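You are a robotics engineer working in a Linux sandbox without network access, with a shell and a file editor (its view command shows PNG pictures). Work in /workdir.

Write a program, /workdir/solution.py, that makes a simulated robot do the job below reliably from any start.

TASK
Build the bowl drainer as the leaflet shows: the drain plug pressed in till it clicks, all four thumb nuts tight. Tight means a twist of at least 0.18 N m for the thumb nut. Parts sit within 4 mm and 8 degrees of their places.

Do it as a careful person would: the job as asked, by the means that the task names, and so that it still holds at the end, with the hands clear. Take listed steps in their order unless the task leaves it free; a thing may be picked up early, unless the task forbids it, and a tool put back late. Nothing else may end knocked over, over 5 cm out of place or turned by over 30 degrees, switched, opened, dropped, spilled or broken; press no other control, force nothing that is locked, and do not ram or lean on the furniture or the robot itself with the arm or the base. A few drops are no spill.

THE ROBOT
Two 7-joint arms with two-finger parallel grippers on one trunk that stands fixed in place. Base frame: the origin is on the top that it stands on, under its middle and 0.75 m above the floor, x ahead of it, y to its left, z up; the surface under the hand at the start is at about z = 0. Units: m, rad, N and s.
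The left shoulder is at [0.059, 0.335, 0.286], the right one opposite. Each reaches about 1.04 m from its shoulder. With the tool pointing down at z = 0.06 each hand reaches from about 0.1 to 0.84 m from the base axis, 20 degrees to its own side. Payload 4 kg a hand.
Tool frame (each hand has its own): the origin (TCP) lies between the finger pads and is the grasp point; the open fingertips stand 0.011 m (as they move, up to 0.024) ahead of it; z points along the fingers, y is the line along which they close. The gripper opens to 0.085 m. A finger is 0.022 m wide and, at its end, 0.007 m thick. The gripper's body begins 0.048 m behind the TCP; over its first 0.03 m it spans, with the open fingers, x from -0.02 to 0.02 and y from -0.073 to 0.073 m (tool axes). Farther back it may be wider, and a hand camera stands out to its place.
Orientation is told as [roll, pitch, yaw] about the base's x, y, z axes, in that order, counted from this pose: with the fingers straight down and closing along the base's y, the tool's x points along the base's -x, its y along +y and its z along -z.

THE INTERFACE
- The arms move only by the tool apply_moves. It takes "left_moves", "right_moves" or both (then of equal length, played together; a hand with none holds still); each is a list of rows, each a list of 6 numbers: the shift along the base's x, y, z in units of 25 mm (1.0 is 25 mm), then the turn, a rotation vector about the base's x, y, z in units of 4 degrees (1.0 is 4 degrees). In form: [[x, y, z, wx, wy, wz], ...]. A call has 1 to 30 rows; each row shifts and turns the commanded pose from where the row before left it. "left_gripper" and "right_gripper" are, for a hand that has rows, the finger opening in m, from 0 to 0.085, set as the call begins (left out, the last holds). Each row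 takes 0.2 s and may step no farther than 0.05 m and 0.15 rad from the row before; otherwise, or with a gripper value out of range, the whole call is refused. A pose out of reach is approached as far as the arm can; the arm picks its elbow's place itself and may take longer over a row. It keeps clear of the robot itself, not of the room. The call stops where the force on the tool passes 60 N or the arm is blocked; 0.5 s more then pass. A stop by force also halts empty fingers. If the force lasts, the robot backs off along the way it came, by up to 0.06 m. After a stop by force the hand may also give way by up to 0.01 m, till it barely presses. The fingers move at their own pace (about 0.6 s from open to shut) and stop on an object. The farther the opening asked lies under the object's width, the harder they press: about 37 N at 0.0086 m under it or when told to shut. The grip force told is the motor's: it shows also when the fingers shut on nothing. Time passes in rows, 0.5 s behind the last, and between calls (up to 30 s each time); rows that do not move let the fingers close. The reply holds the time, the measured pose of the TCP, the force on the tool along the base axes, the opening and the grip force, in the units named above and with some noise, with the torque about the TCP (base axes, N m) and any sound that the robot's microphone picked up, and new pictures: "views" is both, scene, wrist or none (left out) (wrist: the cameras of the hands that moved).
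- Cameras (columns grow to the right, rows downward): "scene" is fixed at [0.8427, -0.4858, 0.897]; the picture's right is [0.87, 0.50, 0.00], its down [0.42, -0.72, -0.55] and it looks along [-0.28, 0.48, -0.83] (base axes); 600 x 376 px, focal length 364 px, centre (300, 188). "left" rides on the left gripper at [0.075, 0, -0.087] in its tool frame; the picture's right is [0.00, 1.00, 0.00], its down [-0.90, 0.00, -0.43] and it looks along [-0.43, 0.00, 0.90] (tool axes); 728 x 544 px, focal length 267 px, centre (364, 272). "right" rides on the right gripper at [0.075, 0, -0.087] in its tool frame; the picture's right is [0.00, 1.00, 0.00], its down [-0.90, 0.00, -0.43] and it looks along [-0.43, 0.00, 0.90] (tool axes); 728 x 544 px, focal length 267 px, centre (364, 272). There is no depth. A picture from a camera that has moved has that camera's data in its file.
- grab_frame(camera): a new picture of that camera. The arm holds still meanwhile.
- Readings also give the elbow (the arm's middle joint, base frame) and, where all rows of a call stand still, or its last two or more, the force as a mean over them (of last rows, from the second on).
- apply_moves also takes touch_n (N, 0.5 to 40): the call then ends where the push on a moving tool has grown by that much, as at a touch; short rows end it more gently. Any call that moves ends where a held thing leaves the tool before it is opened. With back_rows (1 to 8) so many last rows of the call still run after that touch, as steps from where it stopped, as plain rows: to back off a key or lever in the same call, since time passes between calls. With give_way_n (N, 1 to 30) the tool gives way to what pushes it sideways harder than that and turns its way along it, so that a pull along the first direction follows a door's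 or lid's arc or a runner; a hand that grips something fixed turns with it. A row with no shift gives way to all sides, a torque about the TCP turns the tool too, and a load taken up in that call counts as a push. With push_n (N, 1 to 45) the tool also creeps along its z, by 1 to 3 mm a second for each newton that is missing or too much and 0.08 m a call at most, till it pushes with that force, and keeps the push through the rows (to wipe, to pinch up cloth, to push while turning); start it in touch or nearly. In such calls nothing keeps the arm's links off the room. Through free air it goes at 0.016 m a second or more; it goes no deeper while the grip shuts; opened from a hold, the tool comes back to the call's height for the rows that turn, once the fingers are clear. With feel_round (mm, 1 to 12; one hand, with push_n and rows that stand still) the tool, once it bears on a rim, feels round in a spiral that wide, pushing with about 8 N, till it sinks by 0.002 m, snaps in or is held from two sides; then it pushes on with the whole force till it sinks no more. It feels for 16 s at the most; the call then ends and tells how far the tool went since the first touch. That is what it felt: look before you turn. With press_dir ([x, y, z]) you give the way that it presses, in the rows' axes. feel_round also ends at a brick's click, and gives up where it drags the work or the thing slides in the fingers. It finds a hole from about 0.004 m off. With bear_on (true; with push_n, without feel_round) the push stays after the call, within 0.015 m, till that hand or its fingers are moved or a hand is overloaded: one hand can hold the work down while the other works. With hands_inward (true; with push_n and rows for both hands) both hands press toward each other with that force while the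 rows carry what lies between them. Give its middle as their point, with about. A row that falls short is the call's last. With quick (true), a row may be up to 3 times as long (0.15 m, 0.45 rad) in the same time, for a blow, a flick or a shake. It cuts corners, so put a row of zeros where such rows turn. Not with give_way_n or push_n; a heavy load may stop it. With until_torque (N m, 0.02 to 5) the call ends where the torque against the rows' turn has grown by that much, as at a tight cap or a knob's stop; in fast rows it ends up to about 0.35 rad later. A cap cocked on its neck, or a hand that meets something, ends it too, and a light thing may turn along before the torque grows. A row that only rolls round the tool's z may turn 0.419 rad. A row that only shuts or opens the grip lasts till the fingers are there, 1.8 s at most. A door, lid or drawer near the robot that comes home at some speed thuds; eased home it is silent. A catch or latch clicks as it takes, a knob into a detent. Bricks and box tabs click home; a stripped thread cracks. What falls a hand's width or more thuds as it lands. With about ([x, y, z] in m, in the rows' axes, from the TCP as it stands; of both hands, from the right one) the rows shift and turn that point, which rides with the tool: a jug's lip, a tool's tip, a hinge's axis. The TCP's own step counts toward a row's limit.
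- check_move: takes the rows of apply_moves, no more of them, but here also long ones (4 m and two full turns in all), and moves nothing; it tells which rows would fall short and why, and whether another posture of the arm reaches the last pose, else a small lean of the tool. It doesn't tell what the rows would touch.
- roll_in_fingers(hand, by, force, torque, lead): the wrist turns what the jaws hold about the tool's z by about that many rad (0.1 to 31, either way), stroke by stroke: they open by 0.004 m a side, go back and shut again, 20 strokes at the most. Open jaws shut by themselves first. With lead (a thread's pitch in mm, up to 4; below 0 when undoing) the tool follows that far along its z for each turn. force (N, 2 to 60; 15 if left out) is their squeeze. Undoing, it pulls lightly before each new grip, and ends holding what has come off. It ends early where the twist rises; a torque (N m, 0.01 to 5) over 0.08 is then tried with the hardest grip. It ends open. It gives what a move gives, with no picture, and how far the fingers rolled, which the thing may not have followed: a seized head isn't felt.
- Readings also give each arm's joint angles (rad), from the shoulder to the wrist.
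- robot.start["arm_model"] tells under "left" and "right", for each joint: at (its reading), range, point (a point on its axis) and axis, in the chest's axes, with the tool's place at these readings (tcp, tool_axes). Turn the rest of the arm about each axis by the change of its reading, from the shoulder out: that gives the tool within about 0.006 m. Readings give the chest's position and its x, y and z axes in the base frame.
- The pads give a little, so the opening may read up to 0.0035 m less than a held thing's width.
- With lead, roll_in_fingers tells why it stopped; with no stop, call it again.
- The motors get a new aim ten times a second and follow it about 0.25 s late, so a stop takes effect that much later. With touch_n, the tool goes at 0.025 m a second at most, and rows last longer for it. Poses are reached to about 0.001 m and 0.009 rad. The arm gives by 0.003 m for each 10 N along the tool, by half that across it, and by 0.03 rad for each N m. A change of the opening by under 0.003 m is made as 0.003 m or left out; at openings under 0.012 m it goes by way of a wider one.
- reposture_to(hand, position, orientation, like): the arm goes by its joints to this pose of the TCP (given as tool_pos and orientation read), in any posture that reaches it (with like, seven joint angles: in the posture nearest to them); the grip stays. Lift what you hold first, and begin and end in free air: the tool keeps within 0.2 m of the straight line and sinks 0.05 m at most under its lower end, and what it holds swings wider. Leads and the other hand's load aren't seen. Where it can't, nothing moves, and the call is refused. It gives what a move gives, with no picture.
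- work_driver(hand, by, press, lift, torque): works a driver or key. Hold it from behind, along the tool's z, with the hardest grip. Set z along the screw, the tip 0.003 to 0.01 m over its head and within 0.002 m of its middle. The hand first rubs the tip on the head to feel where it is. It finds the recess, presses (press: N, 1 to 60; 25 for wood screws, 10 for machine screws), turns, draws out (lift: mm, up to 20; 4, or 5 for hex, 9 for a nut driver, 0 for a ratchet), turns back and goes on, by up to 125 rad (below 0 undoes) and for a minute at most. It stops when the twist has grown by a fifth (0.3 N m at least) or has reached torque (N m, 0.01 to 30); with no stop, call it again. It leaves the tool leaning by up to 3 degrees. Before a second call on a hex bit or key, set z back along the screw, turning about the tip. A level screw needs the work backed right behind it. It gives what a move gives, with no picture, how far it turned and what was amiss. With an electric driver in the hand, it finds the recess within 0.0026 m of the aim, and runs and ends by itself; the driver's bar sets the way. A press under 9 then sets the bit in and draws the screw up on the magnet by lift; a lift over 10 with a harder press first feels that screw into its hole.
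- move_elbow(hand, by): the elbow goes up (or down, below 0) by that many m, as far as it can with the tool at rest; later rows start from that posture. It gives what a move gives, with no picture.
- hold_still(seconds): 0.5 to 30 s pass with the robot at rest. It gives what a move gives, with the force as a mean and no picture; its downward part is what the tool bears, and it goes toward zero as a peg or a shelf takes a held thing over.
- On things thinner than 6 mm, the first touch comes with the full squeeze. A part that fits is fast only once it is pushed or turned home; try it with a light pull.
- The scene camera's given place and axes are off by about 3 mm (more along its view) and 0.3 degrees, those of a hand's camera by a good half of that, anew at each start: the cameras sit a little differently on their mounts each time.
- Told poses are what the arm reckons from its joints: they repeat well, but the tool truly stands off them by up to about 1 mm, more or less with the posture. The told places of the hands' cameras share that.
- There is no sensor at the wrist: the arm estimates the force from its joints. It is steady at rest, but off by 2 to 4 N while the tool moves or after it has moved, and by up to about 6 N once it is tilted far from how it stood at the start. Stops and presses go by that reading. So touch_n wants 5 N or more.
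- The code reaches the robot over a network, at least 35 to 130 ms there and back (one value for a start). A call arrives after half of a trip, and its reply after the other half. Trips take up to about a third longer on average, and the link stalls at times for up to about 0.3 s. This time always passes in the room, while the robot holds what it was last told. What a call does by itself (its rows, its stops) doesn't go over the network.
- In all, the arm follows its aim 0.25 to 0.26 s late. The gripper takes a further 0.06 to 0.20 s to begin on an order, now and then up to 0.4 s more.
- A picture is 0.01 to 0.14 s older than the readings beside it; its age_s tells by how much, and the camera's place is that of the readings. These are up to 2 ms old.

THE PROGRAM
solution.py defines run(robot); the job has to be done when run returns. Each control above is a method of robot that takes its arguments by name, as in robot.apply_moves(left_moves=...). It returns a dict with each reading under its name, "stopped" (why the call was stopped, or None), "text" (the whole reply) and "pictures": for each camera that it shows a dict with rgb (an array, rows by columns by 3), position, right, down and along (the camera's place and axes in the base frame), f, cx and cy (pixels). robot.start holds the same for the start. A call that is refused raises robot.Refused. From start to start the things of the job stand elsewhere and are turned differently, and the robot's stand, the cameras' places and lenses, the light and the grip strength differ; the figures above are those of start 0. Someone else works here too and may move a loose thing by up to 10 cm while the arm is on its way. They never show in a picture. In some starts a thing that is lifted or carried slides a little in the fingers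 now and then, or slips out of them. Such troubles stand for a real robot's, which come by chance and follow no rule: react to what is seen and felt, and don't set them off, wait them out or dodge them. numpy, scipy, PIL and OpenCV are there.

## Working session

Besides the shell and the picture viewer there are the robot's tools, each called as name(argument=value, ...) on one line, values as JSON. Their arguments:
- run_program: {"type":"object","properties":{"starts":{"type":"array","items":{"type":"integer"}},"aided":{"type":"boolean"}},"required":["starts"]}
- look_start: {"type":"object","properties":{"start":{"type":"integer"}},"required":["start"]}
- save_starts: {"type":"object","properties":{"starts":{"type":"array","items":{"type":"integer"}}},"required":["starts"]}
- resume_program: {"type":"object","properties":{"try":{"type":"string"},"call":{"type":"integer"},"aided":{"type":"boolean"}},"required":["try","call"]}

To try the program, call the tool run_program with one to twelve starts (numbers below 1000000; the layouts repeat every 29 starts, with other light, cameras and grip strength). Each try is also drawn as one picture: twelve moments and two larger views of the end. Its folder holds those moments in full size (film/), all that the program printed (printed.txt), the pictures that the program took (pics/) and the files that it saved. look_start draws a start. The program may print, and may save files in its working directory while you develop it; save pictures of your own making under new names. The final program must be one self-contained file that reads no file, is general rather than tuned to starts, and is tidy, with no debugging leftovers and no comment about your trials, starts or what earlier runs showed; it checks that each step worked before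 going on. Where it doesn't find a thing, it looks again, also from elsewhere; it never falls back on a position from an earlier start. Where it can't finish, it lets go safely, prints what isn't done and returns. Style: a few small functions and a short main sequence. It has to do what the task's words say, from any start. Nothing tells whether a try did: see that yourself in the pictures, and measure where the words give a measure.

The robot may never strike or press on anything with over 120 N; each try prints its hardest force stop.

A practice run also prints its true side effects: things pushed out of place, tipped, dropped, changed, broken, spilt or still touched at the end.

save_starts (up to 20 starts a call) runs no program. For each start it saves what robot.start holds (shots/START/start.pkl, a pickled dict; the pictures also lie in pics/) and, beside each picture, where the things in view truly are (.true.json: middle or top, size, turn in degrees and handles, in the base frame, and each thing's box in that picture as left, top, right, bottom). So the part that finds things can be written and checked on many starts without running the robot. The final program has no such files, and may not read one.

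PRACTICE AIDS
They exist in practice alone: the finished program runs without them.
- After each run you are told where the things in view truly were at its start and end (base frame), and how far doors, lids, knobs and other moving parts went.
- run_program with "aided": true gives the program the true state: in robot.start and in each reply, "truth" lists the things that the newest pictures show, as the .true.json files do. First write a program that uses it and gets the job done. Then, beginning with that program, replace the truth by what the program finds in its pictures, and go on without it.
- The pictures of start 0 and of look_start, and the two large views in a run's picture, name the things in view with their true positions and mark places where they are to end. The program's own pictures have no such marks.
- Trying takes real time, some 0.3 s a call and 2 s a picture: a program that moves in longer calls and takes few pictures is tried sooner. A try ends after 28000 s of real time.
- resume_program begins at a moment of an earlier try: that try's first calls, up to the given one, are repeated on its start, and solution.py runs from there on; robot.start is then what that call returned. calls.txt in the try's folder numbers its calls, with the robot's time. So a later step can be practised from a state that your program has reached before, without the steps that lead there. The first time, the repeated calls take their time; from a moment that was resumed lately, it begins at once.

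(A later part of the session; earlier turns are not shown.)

```bash
cd /workdir; cat src/a_*.py src/b_*.py src/c_*.py
```

```text
"""Builds the bowl drainer of the leaflet with two arms and their hand cameras."""
import collections
import contextlib
import functools
import itertools

import cv2
import numpy as np
from scipy.spatial import ConvexHull
from scipy.spatial.transform import Rotation

MM = 1e-3
UP = np.array([0.0, 0.0, 1.0])


# ---------------------------------------------------------------- poses

def rot(vector):
    return cv2.Rodrigues(np.asarray(vector, float))[0]


def rotvec(matrix):
    return Rotation.from_matrix(matrix[:3, :3]).as_rotvec()


def pose(position=(0, 0, 0), rotation=None):
    frame = np.eye(4)
    frame[:3, 3] = position
    if rotation is not None:
        frame[:3, :3] = rotation
    return frame


def flat(x=0.0, y=0.0, z=0.0, yaw=0.0):
    return pose((x, y, z), rot(UP * yaw))


def inverse(frame):
    return pose(-frame[:3, :3].T @ frame[:3, 3], frame[:3, :3].T)


def carry(frame, points):
    return np.asarray(points, float) @ frame[:3, :3].T + frame[:3, 3]


def shifted(frame, shift):
    return pose(frame[:3, 3] + shift, frame[:3, :3])


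def at_height(frame, height):
    return shifted(frame, UP * (height - frame[2, 3]))


def turned(frame, vector, about):
    """The frame, turned by a rotation vector about a point."""
    rotation = rot(vector)
    return pose(about + rotation @ (frame[:3, 3] - about), rotation @ frame[:3, :3])


def unit(vector):
    return vector / (np.linalg.norm(vector, axis=-1, keepdims=True) + 1e-12)


def angle(first, second):
    return np.arccos(np.clip(unit(first) @ unit(second), -1, 1))


def heading(frame):
    return np.arctan2(frame[1, 0], frame[0, 0])


def apart(first, second):
    return np.linalg.norm(first[:3, 3] - second[:3, 3])


def twist(first, second):
    return np.linalg.norm(rotvec(first[:3, :3] @ second[:3, :3].T))


# ---------------------------------------------------------------- shapes (drawn in mm)

LIGHT, TEAL, DARK, HOLE, STEEL = range(5)


def rect(size_x, size_y, z, x=0.0, y=0.0):
    return [(x + a * size_x / 2, y + b * size_y / 2, z) for a, b in ((-1, -1), (1, -1), (1, 1), (-1, 1))]


def ring(diameter, z, x=0.0, y=0.0, sides=16):
    turns = np.arange(sides) * 2 * np.pi / sides
    return [(x + diameter / 2 * np.cos(a), y + diameter / 2 * np.sin(a), z) for a in turns]


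def block(size_x, size_y, low, high, x=0.0, y=0.0):
    return rect(size_x, size_y, low, x, y) + rect(size_x, size_y, high, x, y)


class Shape:
    """Convex solids, with the edges that a camera can see on them."""

    def __init__(self):
        self.solids, self.edges = [], []

    def solid(self, corners, colour, edges=True):
        corners = np.array(corners, float) * MM
        hull = ConvexHull(corners)
        _, first = np.unique(hull.equations.round(5) + 0.0, axis=0, return_index=True)
        self.solids.append((hull.equations[first], corners[hull.vertices], colour))
        for face, others in enumerate(hull.neighbors if edges else []):
            for k, other in enumerate(others):
                normals = hull.equations[[face, other], :3]
                if other > face and normals[0] @ normals[1] < 0.9999:
                    self.edges.append((*corners[np.delete(hull.simplices[face], k)], *normals, colour))
        return self

    def outline(self, corners, normal, colour):
        """A closed line on a face, counter-clockwise seen from outside."""
        corners, normal = np.array(corners, float) * MM, np.array(normal, float)
        for start, end in zip(corners, np.roll(corners, -1, 0)):
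            self.edges.append((start, end, normal, normal, colour))
        return self

    def prism(self, corners, height, colour):
        """The edges of an upright prism whose counter-clockwise outline need not be convex."""
        corners = np.array(corners, float) * MM
        ends, rise = np.roll(corners, -1, 0), UP * height * MM
        sides = unit(np.cross(ends - corners, UP))
        for start, end, side, before in zip(corners, ends, sides, np.roll(sides, 1, 0)):
            self.edges += [(start, end, side, -UP, colour), (start + rise, end + rise, side, UP, colour),
                           (start, start + rise, side, before, colour)]
        return self

    def bore(self, diameter, low, high, x=0.0, y=0.0):
        self.outline(ring(diameter, high, x, y, 12), UP, HOLE)
        return self.outline(ring(diameter, low, x, y, 12)[::-1], -UP, HOLE)

    def wire(self, path, diameter, across, colour):
        """A round wire along a path that lies square to the direction across."""
        path, across = np.array(path, float), np.array(across, float)
        for start, end in zip(path, path[1:]):
            other = np.cross(unit(end - start), across)
            spokes = [across * np.cos(a) + other * np.sin(a) for a in np.arange(12) * np.pi / 6]
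            self.solid([p + s * diameter / 2 for p in (start, end) for s in spokes[::2]], colour, False)
            for k, spoke in enumerate(spokes):
                normals = unit(spoke + spokes[k - 1]), unit(spoke + spokes[(k + 1) % 12])
                ends = [(p + spoke * diameter * 0.505) * MM for p in (start, end)]
                self.edges.append((*ends, *normals, colour))
        return self

    def done(self, spacing=2.5):
        """Spreads points along the edges."""
        starts, ends, left, right, colour = (np.array(column) for column in zip(*self.edges))
        lengths = np.linalg.norm(ends - starts, axis=1) / MM
        counts = np.ceil(lengths / spacing - 0.01).astype(int)
        edge = np.repeat(np.arange(len(counts)), counts)
        share = np.concatenate([(np.arange(n) + 0.5) / n for n in counts])
        self.points = starts[edge] + share[:, None] * (ends - starts)[edge]
        self.along, self.colour = unit(ends - starts)[edge], colour[edge]
        self.left, self.right = left[edge], right[edge]
        self.worth = (np.minimum(1, np.sqrt(20 / lengths)) * lengths / counts / spacing)[edge]
        self.sharp = (self.left * self.right).sum(1)
        self.sharp = (self.sharp < 0.8) | (self.sharp > 0.9999)
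        self.corners = np.vstack([corners for _, corners, _ in self.solids])
        self.low, self.high = self.corners.min(0), self.corners.max(0)
        self.middle = (self.low + self.high) / 2
        cells = np.vstack([self.corners, self.points])
        cells = cells[np.unique(np.round(cells / (1.5 * spacing * MM)), axis=0, return_index=True)[1]]
        self.probes = np.vstack([cells] + [(corners[::3] + corners.mean(0)) / 2 for _, corners, _ in self.solids])
        self.radius = np.linalg.norm(self.corners - self.middle, axis=1).max()
        self.planes = np.vstack([planes for planes, _, _ in self.solids]).astype(np.float32)
        self.firsts = np.cumsum([0] + [len(planes) for planes, _, _ in self.solids[:-1]])
        return self

    def crossings(self, points, rays, margin=-0.1 * MM):
        """How far along each ray it enters and leaves each solid (all in the shape's frame)."""
        height = self.planes[:, :3] @ points.T.astype(np.float32) + self.planes[:, 3:] - margin
        rate = self.planes[:, :3] @ rays.T.astype(np.float32) + 1e-9
        crossing = -height / rate
        return (np.maximum.reduceat(np.where(rate < 0, crossing, 0), self.firsts),
                np.minimum.reduceat(np.where(rate > 0, crossing, 1), self.firsts))

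    def hides(self, points, eye):
        """Which of the points lie behind a solid, seen from the eye (both in the shape's frame)."""
        rays, offsets = unit(eye - points), self.middle - points
        near = np.linalg.norm(offsets - (offsets * rays).sum(1, keepdims=True) * rays, axis=1) < self.radius
        hidden = np.zeros(len(points), bool)
        if near.any():
            enter, leave = self.crossings(points[near], rays[near])
            hidden[near] = (leave > np.maximum(enter, 0)).any(0)
        return hidden

    def top_under(self, points, place, margin=0.0):
        """The height of the placed shape's top at these points of the bench; 0 beside it."""
        enter, leave = self.crossings(carry(inverse(place), points * [1, 1, 0] + UP / 2), -place[2:3, :3], margin)
        return np.where(leave > enter, 0.5 - enter, 0).max(0)

    def clearance(self, points):
        """About how far each point (in the shape's frame) lies outside the solids."""
        height = self.planes[:, :3] @ points.T.astype(np.float32) + self.planes[:, 3:]
        return np.maximum.reduceat(height, self.firsts).min(0)


def finger_tip(gap):
    """How far the fingertips stand ahead of the tool's origin."""
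    return np.sqrt(0.0575 ** 2 - (gap / 2 - 0.0055) ** 2) - 0.033


@functools.lru_cache(maxsize=None)
def gripper(gap):
    """The hand at an opening of so many mm, in the tool's frame."""
    shape, half, tip = Shape(), gap / 2, finger_tip(gap * MM) / MM
    for side in (-1, 1):
        def plate(width, *outline):
            shape.solid([(x, side * (half + y), tip - z) for x in (-width / 2, width / 2) for y, z in outline], DARK)
        plate(22, (0, 0), (7, 0), (7, 38), (0, 38))
        plate(15, (7, 10), (12, 11), (14, 45), (7, 45))
        plate(27, (3, 40), (13, 38), (31, 51), (31, 62), (3, 52))
        plate(39, (2, 42), (13, 42), (20 - half, 77 + tip), (7 - half, 77 + tip))
        plate(27, (20, 52), (31, 52), (58 - 0.7 * half, 88 + tip), (44 - 0.7 * half, 88 + tip))
    shape.solid(block(30, 36, -70, -48), DARK).solid(ring(76, -62, sides=8) + ring(94, -95, sides=8), DARK)
    return shape.done(5)


def wrist():
    """The wrist and its camera, in the tool's frame."""
    return Shape().solid(ring(100, -95, sides=8) + ring(122, -130, sides=8) + ring(122, -350, sides=8), DARK).solid(
        block(66, 46, -125, -76, 62), DARK).done(8)


def finger_marks():
    """The bright strips and the dark holes on the open fingers, which show how the camera sits."""
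    shape = Shape().solid(block(1, 1, -200, -199), DARK, False)
    for side in (-1, 1):
        strip = [(11, side * y, z) for y, z in ((44.11, -26.06), (44.11, 8.62), (49.56, 8.62), (49.56, -26.06))]
        shape.outline(strip[::side], (1, 0, 0), HOLE)
        for y, z in ((29.56, -57.66), (23.96, -64.22)):
            shape.outline([(19.5, side * y + a, z + b) for a, b, _ in ring(2.23, 0, sides=12)], (1, 0, 0), HOLE)
    return shape.done(1.5)


SOCKETS = [(x, y) for x in (70, -140) for y in (64, -64)]
RIBS = [(-87, 0), (-35, 0), (17, 0)]
POCKET, DRAIN = (123, 35), (123, -45)


def tray():
    shape = Shape().solid(block(319, 169, 0, 6), LIGHT, False)
    for side in (-1, 1):
        shape.solid(block(320, 4, 0, 15.6, 0, side * 83), LIGHT).solid(block(4, 162, 0, 15.6, side * 158), LIGHT)
        shape.solid(block(59, 3.2, 6, 18, POCKET[0], POCKET[1] + side * 27.9), LIGHT)
        shape.solid(block(3.2, 52.6, 6, 18, POCKET[0] + side * 27.9, POCKET[1]), LIGHT)
    for spot in SOCKETS:
        shape.solid(block(24, 24, 6, 30, *spot), LIGHT).outline(rect(13.2, 13.2, 30, *spot), UP, HOLE)
    for spot in RIBS:
        shape.solid(rect(6, 28, 6, *spot) + rect(4.5, 27, 15, *spot), LIGHT)
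    shape.solid(ring(30, 6, *DRAIN) + ring(30, 18, *DRAIN), LIGHT).outline(ring(20, 18, *DRAIN), UP, HOLE)
    return shape.done()


def hoop():
    half = [(0, 30, 14.6)] + [(0, 14.6 + 15.4 * np.cos(a), 50.9 + 15.4 * np.sin(a)) for a in np.arange(4) * np.pi / 6]
    path = half + [(0, -y, z) for _, y, z in half[::-1]]
    return Shape().solid(block(13.8, 71.8, 0, 14.6), TEAL).wire(path, 3.6, (1, 0, 0), LIGHT).done()


def plug():
    return Shape().solid(ring(29, 8) + ring(27.4, 20.8), DARK).solid(ring(17, 0) + ring(18.8, 8), DARK).done()


def holder():
    return Shape().solid(block(51.6, 51.6, 0, 69.5), TEAL).outline(rect(45.8, 45.8, 69.5), UP, LIGHT).done()


def divider():
    shape, plate = Shape(), rect(52.8, 3, 0) + block(60.8, 3, 8, 65.5) + rect(24.3, 3, 83.7)
    for yaw in (-np.pi / 4, np.pi / 4):
        shape.solid(carry(flat(yaw=yaw), plate), LIGHT)
    return shape.done()


def leg():
    shape = Shape().solid(block(13.2, 13.2, 8.5, 119.8), LIGHT).solid(block(13, 13, 0, 8.5), LIGHT)
    return shape.wire([(0, 0, 119.8), (0, 0, 149)], 4.9, (1, 0, 0), STEEL).solid(ring(3, 149) + ring(3, 154), STEEL, False).done()


def shelf():
    shape = Shape()
    for y in (-64, 64):
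        shape.solid(block(224.6, 15.2, 0, 11.3, 0, y), LIGHT).bore(7, 0, 11.3, 105, y).bore(7, 0, 11.3, -105, y)
    for x in np.arange(-4, 5) * 22:
        shape.wire([(x, -56.4, 7), (x, 56.4, 7)], 2.9, (1, 0, 0), LIGHT)
    return shape.done(3)


def rail():
    return Shape().solid(block(14.5, 145, 0, 12.9), LIGHT).bore(7.4, 0, 12.9, 0, 64).bore(7.4, 0, 12.9, 0, -64).done()


def nut():
    star = [point for k in range(8) for point in carry(flat(yaw=k * np.pi / 4), [
        (12.6, -0.85, 3.8), (12.6, 0.85, 3.8), (10.55, 4.37, 3.8)])]
    shape = Shape().solid(ring(22.8, 3.8) + ring(22.8, 16), TEAL, False).prism(star, 12.2, TEAL)
    return shape.solid(ring(14, 0) + ring(14, 3.8), TEAL).bore(6.4, 0, 16).done(2)


def mat():
    return Shape().solid(block(880, 320, 0, 6), DARK).done(6)
```

```bash
cd /workdir; cat src/d_*.py src/e_*.py src/f_*.py
```

```text
# ---------------------------------------------------------------- seeing

CAMERA = pose((0.0751, 0, -0.0873), np.array([[0, -0.90251, -0.43067], [1, 0, 0], [0, -0.43067, 0.90251]]))
SWELL = 0.5  # px by which blur and glare may make an outline look wider or narrower


def told_place(picture):
    axes = np.column_stack([picture["right"], picture["down"], picture["along"]])
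    return pose(picture["position"], Rotation.from_matrix(axes).as_matrix())


def tealness(colours):
    return np.clip((colours[..., 1] - colours[..., 0]) / (colours[..., 1] + 8) * 4 - 0.8, 0, 1)


class View:
    """One picture, with the camera's place and the parts of it that the own hand leaves free."""

    def __init__(self, picture, frame, tool=None, gap=None):
        self.frame, self.back, self.tool = frame, inverse(frame), tool
        self.focal, self.centre = picture["f"], np.array([picture["cx"], picture["cy"]]) - 0.5
        self.image = cv2.GaussianBlur(np.asarray(picture["rgb"], np.float32), (0, 0), 0.6)
        self.size = np.array(self.image.shape[1::-1])
        self.free = np.zeros(self.image.shape[:2], np.uint8)
        self.free[2:-2, 2:-2] = 1
        if tool is not None:
            self.free = self.without([(gripper(round(gap / MM)), tool)], 2)

    def project(self, points):
        local = carry(self.back, points)
        depth = np.maximum(local[..., 2], 0.005)
        return local[..., :2] / depth[..., None] * self.focal + self.centre, depth

    def without(self, bodies, margin):
        """The free part of the picture, less what these placed shapes cover."""
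        free = self.free.copy()
        for shape, place in bodies:
            for _, corners, _ in shape.solids:
                outline = cv2.convexHull(self.project(carry(place, corners))[0].round().astype(np.int32))
                cv2.fillConvexPoly(free, outline, 0)
                cv2.polylines(free, [outline], True, 0, 2 * margin)
        return free

    def shows(self, shape, place):
        """The share of a shape that lies in the free part of the picture."""
        return self.pick(self.free, self.project(carry(place, shape.points[::7]))[0]).mean()

    def pick(self, table, pixels):
        """The table's entries at these pixels; those outside the picture get its border's."""
        spots = np.clip(pixels + 0.5, 0, self.size - 1).astype(np.int32)
        return table[spots[..., 1], spots[..., 0]]

    def sample(self, pixels):
        return cv2.remap(self.image, pixels.astype(np.float32), None, cv2.INTER_LINEAR, borderMode=cv2.BORDER_REPLICATE)

    def edges(self, shape, place, others=(), most=400):
        """The edge points of a shape that this picture would show."""
        eye = self.frame[:3, 3]
        own_eye = carry(inverse(place), eye)
        rays = unit(own_eye - shape.points)
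        left, right = (shape.left * rays).sum(1), (shape.right * rays).sum(1)
        rim = left * right < 0
        shown = np.flatnonzero(rim | shape.sharp & (np.minimum(left, right) > 0.12))
        pixels, _ = self.project(carry(place, shape.points[shown]))
        shown = shown[self.pick(self.free, pixels) > 0]
        shown = shown[np.unique(np.linspace(0, len(shown) - 1, min(len(shown), int(1.5 * most))).astype(int))]
        shown = shown[~shape.hides(shape.points[shown], own_eye)]
        for other, where in in_the_way(others, carry(place, shape.middle), shape.radius, eye):
            back = inverse(where)
            shown = shown[~other.hides(carry(back @ place, shape.points[shown]), carry(back, eye))]
        return Edges(self, shape, place, shown, rim[shown])


def in_the_way(bodies, middle, radius, eye):
    """Those placed shapes that may stand between a ball and the eye."""
    for shape, place in bodies:
        offset, ray = carry(place, shape.middle) - middle, eye - middle
        if np.linalg.norm(offset - np.clip(offset @ ray / (ray @ ray), 0, 1) * ray) < radius + shape.radius:
            yield shape, place


class Edges:
    """Edge points in one picture, with the way out of the shape across each."""

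    def __init__(self, view, shape, place, shown, rim):
        points, along, colour = shape.points[shown], shape.along[shown], shape.colour[shown]
        outward = np.where((colour == HOLE)[:, None], np.cross(along, shape.left[shown]),
                           shape.left[shown] + shape.right[shown])
        self.view, self.colour, self.rim = view, colour, rim
        self.points = carry(place, points)
        self.pixels, self.depth = view.project(self.points)
        step = view.project(carry(place, points + along * MM))[0] - self.pixels
        out = view.project(carry(place, points + outward * 0.1 * MM))[0] - self.pixels
        self.tangent = unit(step)
        self.normal = self.tangent[:, ::-1] * [1, -1]
        self.normal *= np.where((self.normal * out).sum(1, keepdims=True) < 0, -1, 1)
        self.weight = np.clip(np.linalg.norm(step, axis=1) * self.depth / (view.focal * MM), 0, 1)
        self.weight *= np.where(rim | (colour == HOLE), 1.0, 0.5) * shape.worth[shown]

    def slopes(self, about):
        """How far each point moves across its edge (px) with a shift, and a turn about a point."""
        frame = self.view.frame
        lean = (self.normal * (self.pixels - self.view.centre)).sum(1, keepdims=True)
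        shift = (self.view.focal * self.normal @ frame[:3, :2].T - lean * frame[:3, 2]) / self.depth[:, None]
        return np.hstack([shift, np.cross(self.points - about, shift)])

    def contrast(self, reach):
        """The picture's contrast across each edge, at whole pixels from -reach to reach."""
        line = self.pixels[:, None] + np.arange(-reach - 1, reach + 2)[:, None] * self.normal[:, None]
        colours = sum(self.view.sample(line + side * self.tangent[:, None]) for side in (-1.2, 0, 1.2)) / 3
        fall = colours[:, :-2] - colours[:, 2:]
        strength = np.sqrt((fall ** 2).mean(2))
        wrong = np.where((self.colour == HOLE)[:, None], fall.sum(2) > 0,
                         (self.rim & (self.colour == TEAL))[:, None] & (fall[..., 1] - fall[..., 0] < 0.5))
        level = 2.0 + 0.035 * colours[:, 1:-1].mean(2)
        return np.where(wrong, 0.15, 1) * strength / level * self.view.pick(self.view.free, line[:, 1:-1])

    def painted(self):
        """Whether the picture has the shape's colour just inside each point of its outline."""
        inner, outer = self.view.sample(self.pixels[:, None] + np.array([[-2.0], [2.5]]) * self.normal[:, None]).swapaxes(0, 1)
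        ratio, teal = (inner.mean(1) + 4) / (outer.mean(1) + 4), tealness(inner) > 0.2
        return ~self.rim | np.select([self.colour == TEAL, self.colour == LIGHT, self.colour == DARK],
                                     [teal, (ratio > 0.5) & ~teal, (ratio < 1.2) & ~teal], True)

    def match(self, reach):
        """The offset (px) of the picture's edge that best goes with each point, and the trust in it."""
        span = int(np.ceil(2 * reach)) + 1
        contrast = self.contrast(span)
        before, here, after = contrast[:, :-2], contrast[:, 1:-1], contrast[:, 2:]
        offsets = np.arange(1 - span, span) + 0.5 * (after - before) / np.maximum(2 * here - before - after, 1e-6)
        trust = np.where((here >= before) & (here > after), here ** 2 / (here ** 2 + 1.5 ** 2), 0)
        trust *= np.exp(-0.5 * (offsets / reach) ** 2)
        best = np.arange(len(trust)), trust.argmax(1)
        return np.where(trust[best] > 0, offsets[best], 0), trust[best]


def nudged(place, change, about):
    return shifted(turned(place, change[3:], about), change[:3])


def spread(shift, turn, frame=None):
    """A matrix whose columns are the likely errors of a pose: mm and degrees, in a frame's axes."""
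    sizes = np.diag(np.r_[np.broadcast_to(shift, 3) * MM, np.radians(np.broadcast_to(turn, 3))])
    return sizes if frame is None else np.kron(np.eye(2), frame[:3, :3]) @ sizes


def best_change(sets, about, errors, rng):
    """Searches the changes of a pose, in units of its likely errors, for the best lie on the pictures' edges."""
    slopes = np.vstack([edges.slopes(about) for edges in sets]) @ errors
    weight = np.concatenate([edges.weight for edges in sets]).astype(np.float32)
    reach = int(np.clip(3 * np.median(np.linalg.norm(slopes, axis=1)), 4, 40))
    contrast = np.vstack([edges.contrast(reach) for edges in sets])
    worth = (contrast ** 2 / (contrast ** 2 + 2.5 ** 2)).astype(np.float32)
    worth = np.pad(worth, ((0, 0), (1, 1)), constant_values=worth.mean())
    rows = np.arange(len(worth)) * worth.shape[1]
    tries = rng.normal(size=(1200, 6))
    for size in (0.4, 0.2, 0.1, 0.05, 0):
        table = cv2.GaussianBlur(worth, (0, 1), max(0.3, size * reach / 6), borderType=cv2.BORDER_REPLICATE).ravel()
        spots = np.clip((tries @ slopes.T).astype(np.float32) + (reach + 1.5), 0, 2 * reach + 2).astype(np.int32)
        score = table[spots + rows] @ weight / weight.sum() - 0.002 * (tries ** 2).sum(1)
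        best = tries[np.argsort(-score)[:20]]
        tries = np.vstack([best, np.repeat(best, 20, 0) + size * rng.normal(size=(400, 6))])
    return best[0]


def quality_of(fitted):
    return fitted[1]


def fit(shape, guess, views, errors, others=(), search=True, about=None):
    """The pose near a guess in which a shape's edges lie on those of the pictures, and how well they do."""
    place, total, rng, quality = guess, np.zeros(6), np.random.default_rng(0), 0.0
    about = carry(guess, shape.middle) if about is None else about
    for reach in [0, 0][:2 * search] + [2.0, 1.5, 1.2, 1.0]:
        most = (500 if reach else 250) // len(views) + 30
        sets = [edges for edges in (view.edges(shape, place, others, most) for view in views) if len(edges.rim)]
        if sum(len(edges.rim) for edges in sets) < 12:
            return place, 0.0
        if reach:
            slopes = np.vstack([np.c_[edges.slopes(about) @ errors, SWELL * edges.rim] for edges in sets])
            weight = np.concatenate([edges.weight for edges in sets])
            offsets, trust = np.hstack([edges.match(reach) for edges in sets])
            quality = trust * np.concatenate([edges.painted() for edges in sets]) @ weight / weight.sum()
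            weighted = slopes.T * trust * weight * min(1.0, 100 / weight.sum()) * 2
            total += np.linalg.solve(weighted @ slopes + np.eye(7), weighted @ offsets - np.r_[total, 0])[:6]
        else:
            size = 0.35 if total.any() else 1.0
            total += size * best_change(sets, about, errors * size, rng)
        place = nudged(guess, errors @ total, about)
    return place, quality


# ---------------------------------------------------------------- finding things

class Evidence:
    """What several pictures show at each height over a patch of the table, laid out as maps."""

    def __init__(self, views, known, frame, size, cell=2 * MM):
        self.views = [(view, view.without(known, 1)) for view in views]
        self.frame, self.cell, self.levels = frame, cell, {}
        self.counts = np.round(np.array(size) / cell).astype(int)
        self.corner = -np.array(size) / 2

    def level(self, height):
        """Maps at a height (mm): edges facing eight ways, then teal, bright and dark."""
        if height not in self.levels:
            maps, weights = np.zeros((11, *self.counts[::-1]), np.float32), 0.15
            grid = np.array([[self.cell, 0, self.corner[0]], [0, self.cell, self.corner[1]], [0, 0, height * MM], [0, 0, 1]])
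            for view, unknown in self.views:
                lens = np.array([[view.focal, 0, view.centre[0]], [0, view.focal, view.centre[1]], [0, 0, 1]])
                warp = lens @ (view.back @ self.frame)[:3] @ grid
                depth = warp[2] @ np.stack(np.broadcast_arrays(*np.ogrid[:self.counts[1], :self.counts[0]][::-1], 1), 1)
                image, free = (cv2.warpPerspective(source, warp, tuple(self.counts), flags=cv2.WARP_INVERSE_MAP | cv2.INTER_LINEAR)
                               for source in (view.image, unknown))
                weight = (free * (depth > 0.03) / (0.5 + (depth / 0.4) ** 2)).astype(np.float32)
                maps += weight * self.features(image)
                weights = weights + weight
            self.levels[height] = (maps / weights * 255).astype(np.uint8)
        return self.levels[height]

    @staticmethod
    def features(image):
        grey = image @ np.float32([0.45, 0.35, 0.2])
        dx, dy = (cv2.Sobel(grey, cv2.CV_32F, *way) / (4 * (2 + 0.035 * grey)) for way in ((1, 0), (0, 1)))
        power = dx * dx + dy * dy + 1e-6
        strength = 1 / (power + 2.0 ** 2) / power ** 2
        maps = []
        for way in np.arange(8) * np.pi / 8:
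            across = (np.float32(np.cos(way)) * dx + np.float32(np.sin(way)) * dy) ** 2
            maps.append(across * across * across * strength)
        ratio = (grey + 3) / (cv2.blur(grey, (25, 25)) + 3)
        return np.array(maps + [tealness(image), np.clip(ratio * 2 - 1.2, 0, 1), np.clip(2.2 - ratio * 2.2, 0, 1)])

    def candidates(self, shape, rest, turn, count, allowed=None):
        """The likeliest poses of a shape that lies as in rest, turned about the vertical by up to turn."""
        points, ways, tops, colours = template(shape, rest)
        step = min(np.radians(15), 2.2 * self.cell / np.linalg.norm(points[:, :2], axis=1).max())
        margin = int(np.abs(points[:, :2]).max() * 1.5 / self.cell) + 2
        heights = (np.round(np.r_[points[:, 2], tops[:, 2]] / (4 * MM)) * 4 + 2).astype(int)
        padded = {h: np.pad(self.level(h), ((0, 0), (margin, margin), (margin, margin))) for h in set(heights)}
        best, best_yaw = np.zeros(self.counts[::-1], np.uint16), np.zeros(self.counts[::-1], np.float32)
        for yaw in np.linspace(0, turn, int(np.ceil(turn / step)), endpoint=False):
            cells = np.round(carry(flat(yaw=yaw), np.vstack([points, tops]))[:, :2] / self.cell).astype(int) + margin
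            layers = np.r_[np.round((ways + yaw) / (np.pi / 8)).astype(int) % 8, 8 + colours]
            score = np.zeros_like(best)
            for (x, y), height, layer in zip(cells, heights, layers):
                score += padded[height][layer, y:y + best.shape[0], x:x + best.shape[1]]
            best_yaw[score > best] = yaw
            best = np.maximum(best, score)
        if allowed:
            rows, columns = np.indices(best.shape)
            best *= allowed(carry(self.frame, np.dstack([self.corner + np.dstack([columns, rows]) * self.cell, 0 * rows])))
        rows, columns = np.nonzero(best == cv2.dilate(best, np.ones((9, 9), np.uint8)))
        order = np.argsort(-best[rows, columns].astype(int))[:count]
        return [(best[y, x] / 255 / len(heights),
                 self.frame @ flat(*(self.corner + np.array([x, y]) * self.cell), 0, best_yaw[y, x]) @ rest)
                for y, x in zip(rows[order], columns[order])]


def template(shape, rest, count=48):
    """A shape from above: edge points with the ways they face, and points on its top with their colours."""
    eye = carry(inverse(rest), UP * 10)
    left, right = (shape.left @ rest[2, :3]), (shape.right @ rest[2, :3])
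    along = shape.along @ rest[:3, :3].T
    good = (np.maximum(left, right) > 0.1) & ((np.minimum(left, right) < 0.1) | shape.sharp) & (np.abs(along[:, 2]) < 0.8)
    good &= ~shape.hides(shape.points, eye) & (shape.colour != STEEL)
    shares = np.cumsum(shape.worth * good)
    chosen = np.searchsorted(shares, (np.arange(count) + 0.5) / count * shares[-1])
    points = carry(rest, shape.points[chosen])
    inside = shape.points[chosen] - 2.5 * MM * np.where((left < right)[chosen, None], shape.left[chosen], shape.right[chosen])
    painted = np.flatnonzero((shape.colour[chosen] == shape.solids[0][2]) & (shape.clearance(inside) < 0.5 * MM))[::2]
    tops = carry(rest, inside[painted])
    colours = np.full(len(tops), {TEAL: 0, LIGHT: 1, DARK: 2}[shape.solids[0][2]])
    return points, np.arctan2(along[chosen, 1], along[chosen, 0]) + np.pi / 2, tops, colours



# ---------------------------------------------------------------- the kinds of parts

X, Y = np.eye(3)[:2]
MAT = 6 * MM
Hold = collections.namedtuple("Hold", "tool width opening cost")


def holds(centre, closing, width, opening, leans, depths, cost=0.0):
    """Tool poses on an upright part (mm): leaning about the closing line, the tips so far past a point."""
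    for lean, depth, side in itertools.product(sorted({*leans, *(-np.array(leans))}), depths, (1, -1)):
        ahead = rot(closing * np.radians(lean)) @ -UP
        origin = np.array(centre) * MM + ahead * (depth * MM - finger_tip(width * MM))
        tool = pose(origin, np.column_stack([np.cross(side * closing, ahead), side * closing, ahead]))
        foot_hidden = max(0.0, 0.3 - angle((tool @ CAMERA)[:3, 3], UP)) * 10
        yield Hold(tool, width * MM, opening * MM, cost + foot_hidden + abs(abs(lean) - leans[0]) / 20 + (depths[0] - depth) / 4)


class Kind:
    """A kind of part: its shape, how often that repeats round its axis, how it can lie and how it can be held."""

    def __init__(self, name, shape, repeats, leans, entry=0, fitting=(), righting=(), roll=0.0):
        self.name, self.shape, self.repeats, self.entry = name, shape, repeats, entry * MM
        self.twins = [flat(yaw=2 * np.pi * k / repeats) for k in range(repeats)]
        self.holds = self.distinct(itertools.chain(*fitting))
        self.all_holds = self.holds + self.distinct(itertools.chain(*righting))
        self.rests = []
        for lean in leans:
            turn = pose(rotation=rot(Y * np.radians(lean)) @ rot(UP * roll))
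            x, y, _ = carry(turn, shape.middle)
            self.rests.append(shifted(turn, (-x, -y, MAT - carry(turn, shape.corners)[:, 2].min())))

    def distinct(self, ways):
        kept = []
        for hold in ways:
            if all(hold.opening != other.opening or np.abs(self.twins @ hold.tool - other.tool).max((1, 2)).min() > 1e-6 for other in kept):
                kept.append(hold)
        return kept

    def levelled(self, place):
        """The nearest pose in which the part lies on level ground."""
        rest = min(self.rests, key=lambda rest: abs(rest[2, 2] - place[2, 2]))
        now = max((place[:3, :3] @ (rest @ twin)[2, :3] for twin in self.twins), key=lambda up: up[2])
        return turned(place, unit(np.cross(now, UP)) * angle(now, UP), carry(place, self.shape.middle))

    def lookalikes(self, place):
        """Other ways of lying on the same spot that look much like this one."""
        if self in (LEG, HOLDER):
            return [place @ pose(UP * self.shape.solids[0][1][:, 2].max(), np.diag([1.0, -1.0, -1.0]))]
        x, y, _ = carry(place, self.shape.middle)
        if self is RAIL:
            return [flat(x, y, 0, np.arctan2(-place[0, 1], place[1, 1])) @ rest for rest in self.rests]
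        ways = [(0, 0), (0, np.pi / 8), (-1, 0)] + [(-2, yaw) for yaw in np.arange(8) * np.pi / 4]
        return [flat(x, y, 0, yaw) @ self.rests[k] for k, yaw in ways] if self in (PLUG, NUT) else []

    def oddness(self, place):
        """How much better a fit has to be where the part is tipped, or lies on its side or on its head."""
        tipped, on_head = 0.03 * (twist(place, self.levelled(place)) > 0.04), 0.13 if self is HOLDER else 0.08
        return tipped + (0.0 if self is LEG or place[2, 2] > 0.5 else 0.02 if place[2, 2] > -0.5 else on_head)


FLATS, PLATE = rot(UP * np.pi / 8) @ Y, unit(Y - X)
TRAY = Kind("drip tray", tray(), 1, [0])
HOOP = Kind("wire hoop", hoop(), 2, [0, 94], 9,
            [holds((0, 0, 7.5), X, 13.9, 30, (0, 10, 20), (5, 3, 1)), holds((0, 0, 7.5), X, 13.9, 22, (0, 10), (5, 3), 1)],
            [holds((0, 0, 8), Y, 71.8, 85, (45, 30, 60), (7, 4, 1, -2))])
PLUG = Kind("drain plug", plug(), 8, [0, 93.6, 180], 8,
            [holds((0, 0, 15), Y, 28.6, 42, (0, 15, 30, 45, 60), (4, 2, -1))],
            [holds((0, 0, 15), Y, 28.6, 42, (135, 90), (4, 2))])
HOLDER = Kind("spoon holder", holder(), 4, [0, 90, 180], 12,
              [holds((0, 0, 58), Y, 51.6, 70, (0, 15, 30, 45, 60), (10,))],
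              [holds((0, 0, 35), Y, 51.6, 70, (45, 90, 135), (10,))])
DIVIDER = Kind("cross divider", divider(), 4, [0, 90], 67,
               [holds((12, 12, 75), PLATE, 3, 16, (0, 15), (5, 3))],
               [holds((13.5, 13.5, 55), PLATE, 3, 16, (45, 30, 60), (7, 4))])
LEG = Kind("rack leg", leg(), 4, [90], 24,
           [holds((0, 0, height), Y, 13, opening, (45, 35, 55), (-1, -3), cost)
            for height, opening, cost in ((85, 30, 0), (100, 30, 0.5), (85, 20, 1.5), (105, 20, 2))],
           [holds((0, 0, height), Y, 13, 22, (90,), (3,)) for height in (20, 60, 100)])
SHELF = Kind("wire shelf", shelf(), 2, [0], 34,
             [holds((x, y, 7), X, 47, 62, (0, 10, 20), (5, 3.5, 2), (x + abs(y)) / 15) for x in (0, 22) for y in (0, -20, 20)])
RAIL = Kind("side rail", rail(), 2, [0, 90], 23,
            [holds((0, y, 6.5), X, 14.5, opening, (0, 15, 30), (4, 2, 0, -2), cost)
             for y, opening, cost in ((0, 30, 0), (25, 30, 1.7), (0, 22, 1.5), (25, 22, 3))])
NUT = Kind("thumb nut", nut(), 8, [0, 40, 90, 180], 9,
           [holds((0, 0, 10), FLATS, 25.2, 40, (0,), (4.5, 3, 1.5))],
           [holds((0, 0, 10), FLATS, 25.2, 40, (25, 45, 65, 90, 135), (4, 1.5, -1))], np.pi / 8)
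KIT = {TRAY: 1, SHELF: 1, HOLDER: 1, HOOP: 3, LEG: 4, RAIL: 2, NUT: 4, DIVIDER: 1, PLUG: 1}


def seats(spots, height):
    return [flat(x * MM, y * MM, height * MM) for x, y in spots]


LEAFLET_STEPS = [(HOOP, seats(RIBS, 6)), (PLUG, seats([DRAIN], 10)), (HOLDER, seats([POCKET], 6)),
                 (DIVIDER, seats([POCKET], 9)), (LEG, seats(SOCKETS, 6)), (SHELF, seats([(-35, 0)], 127.2)),
                 (RAIL, seats([(70, 0), (-140, 0)], 138.4)), (NUT, seats(SOCKETS, 151.3))]
```

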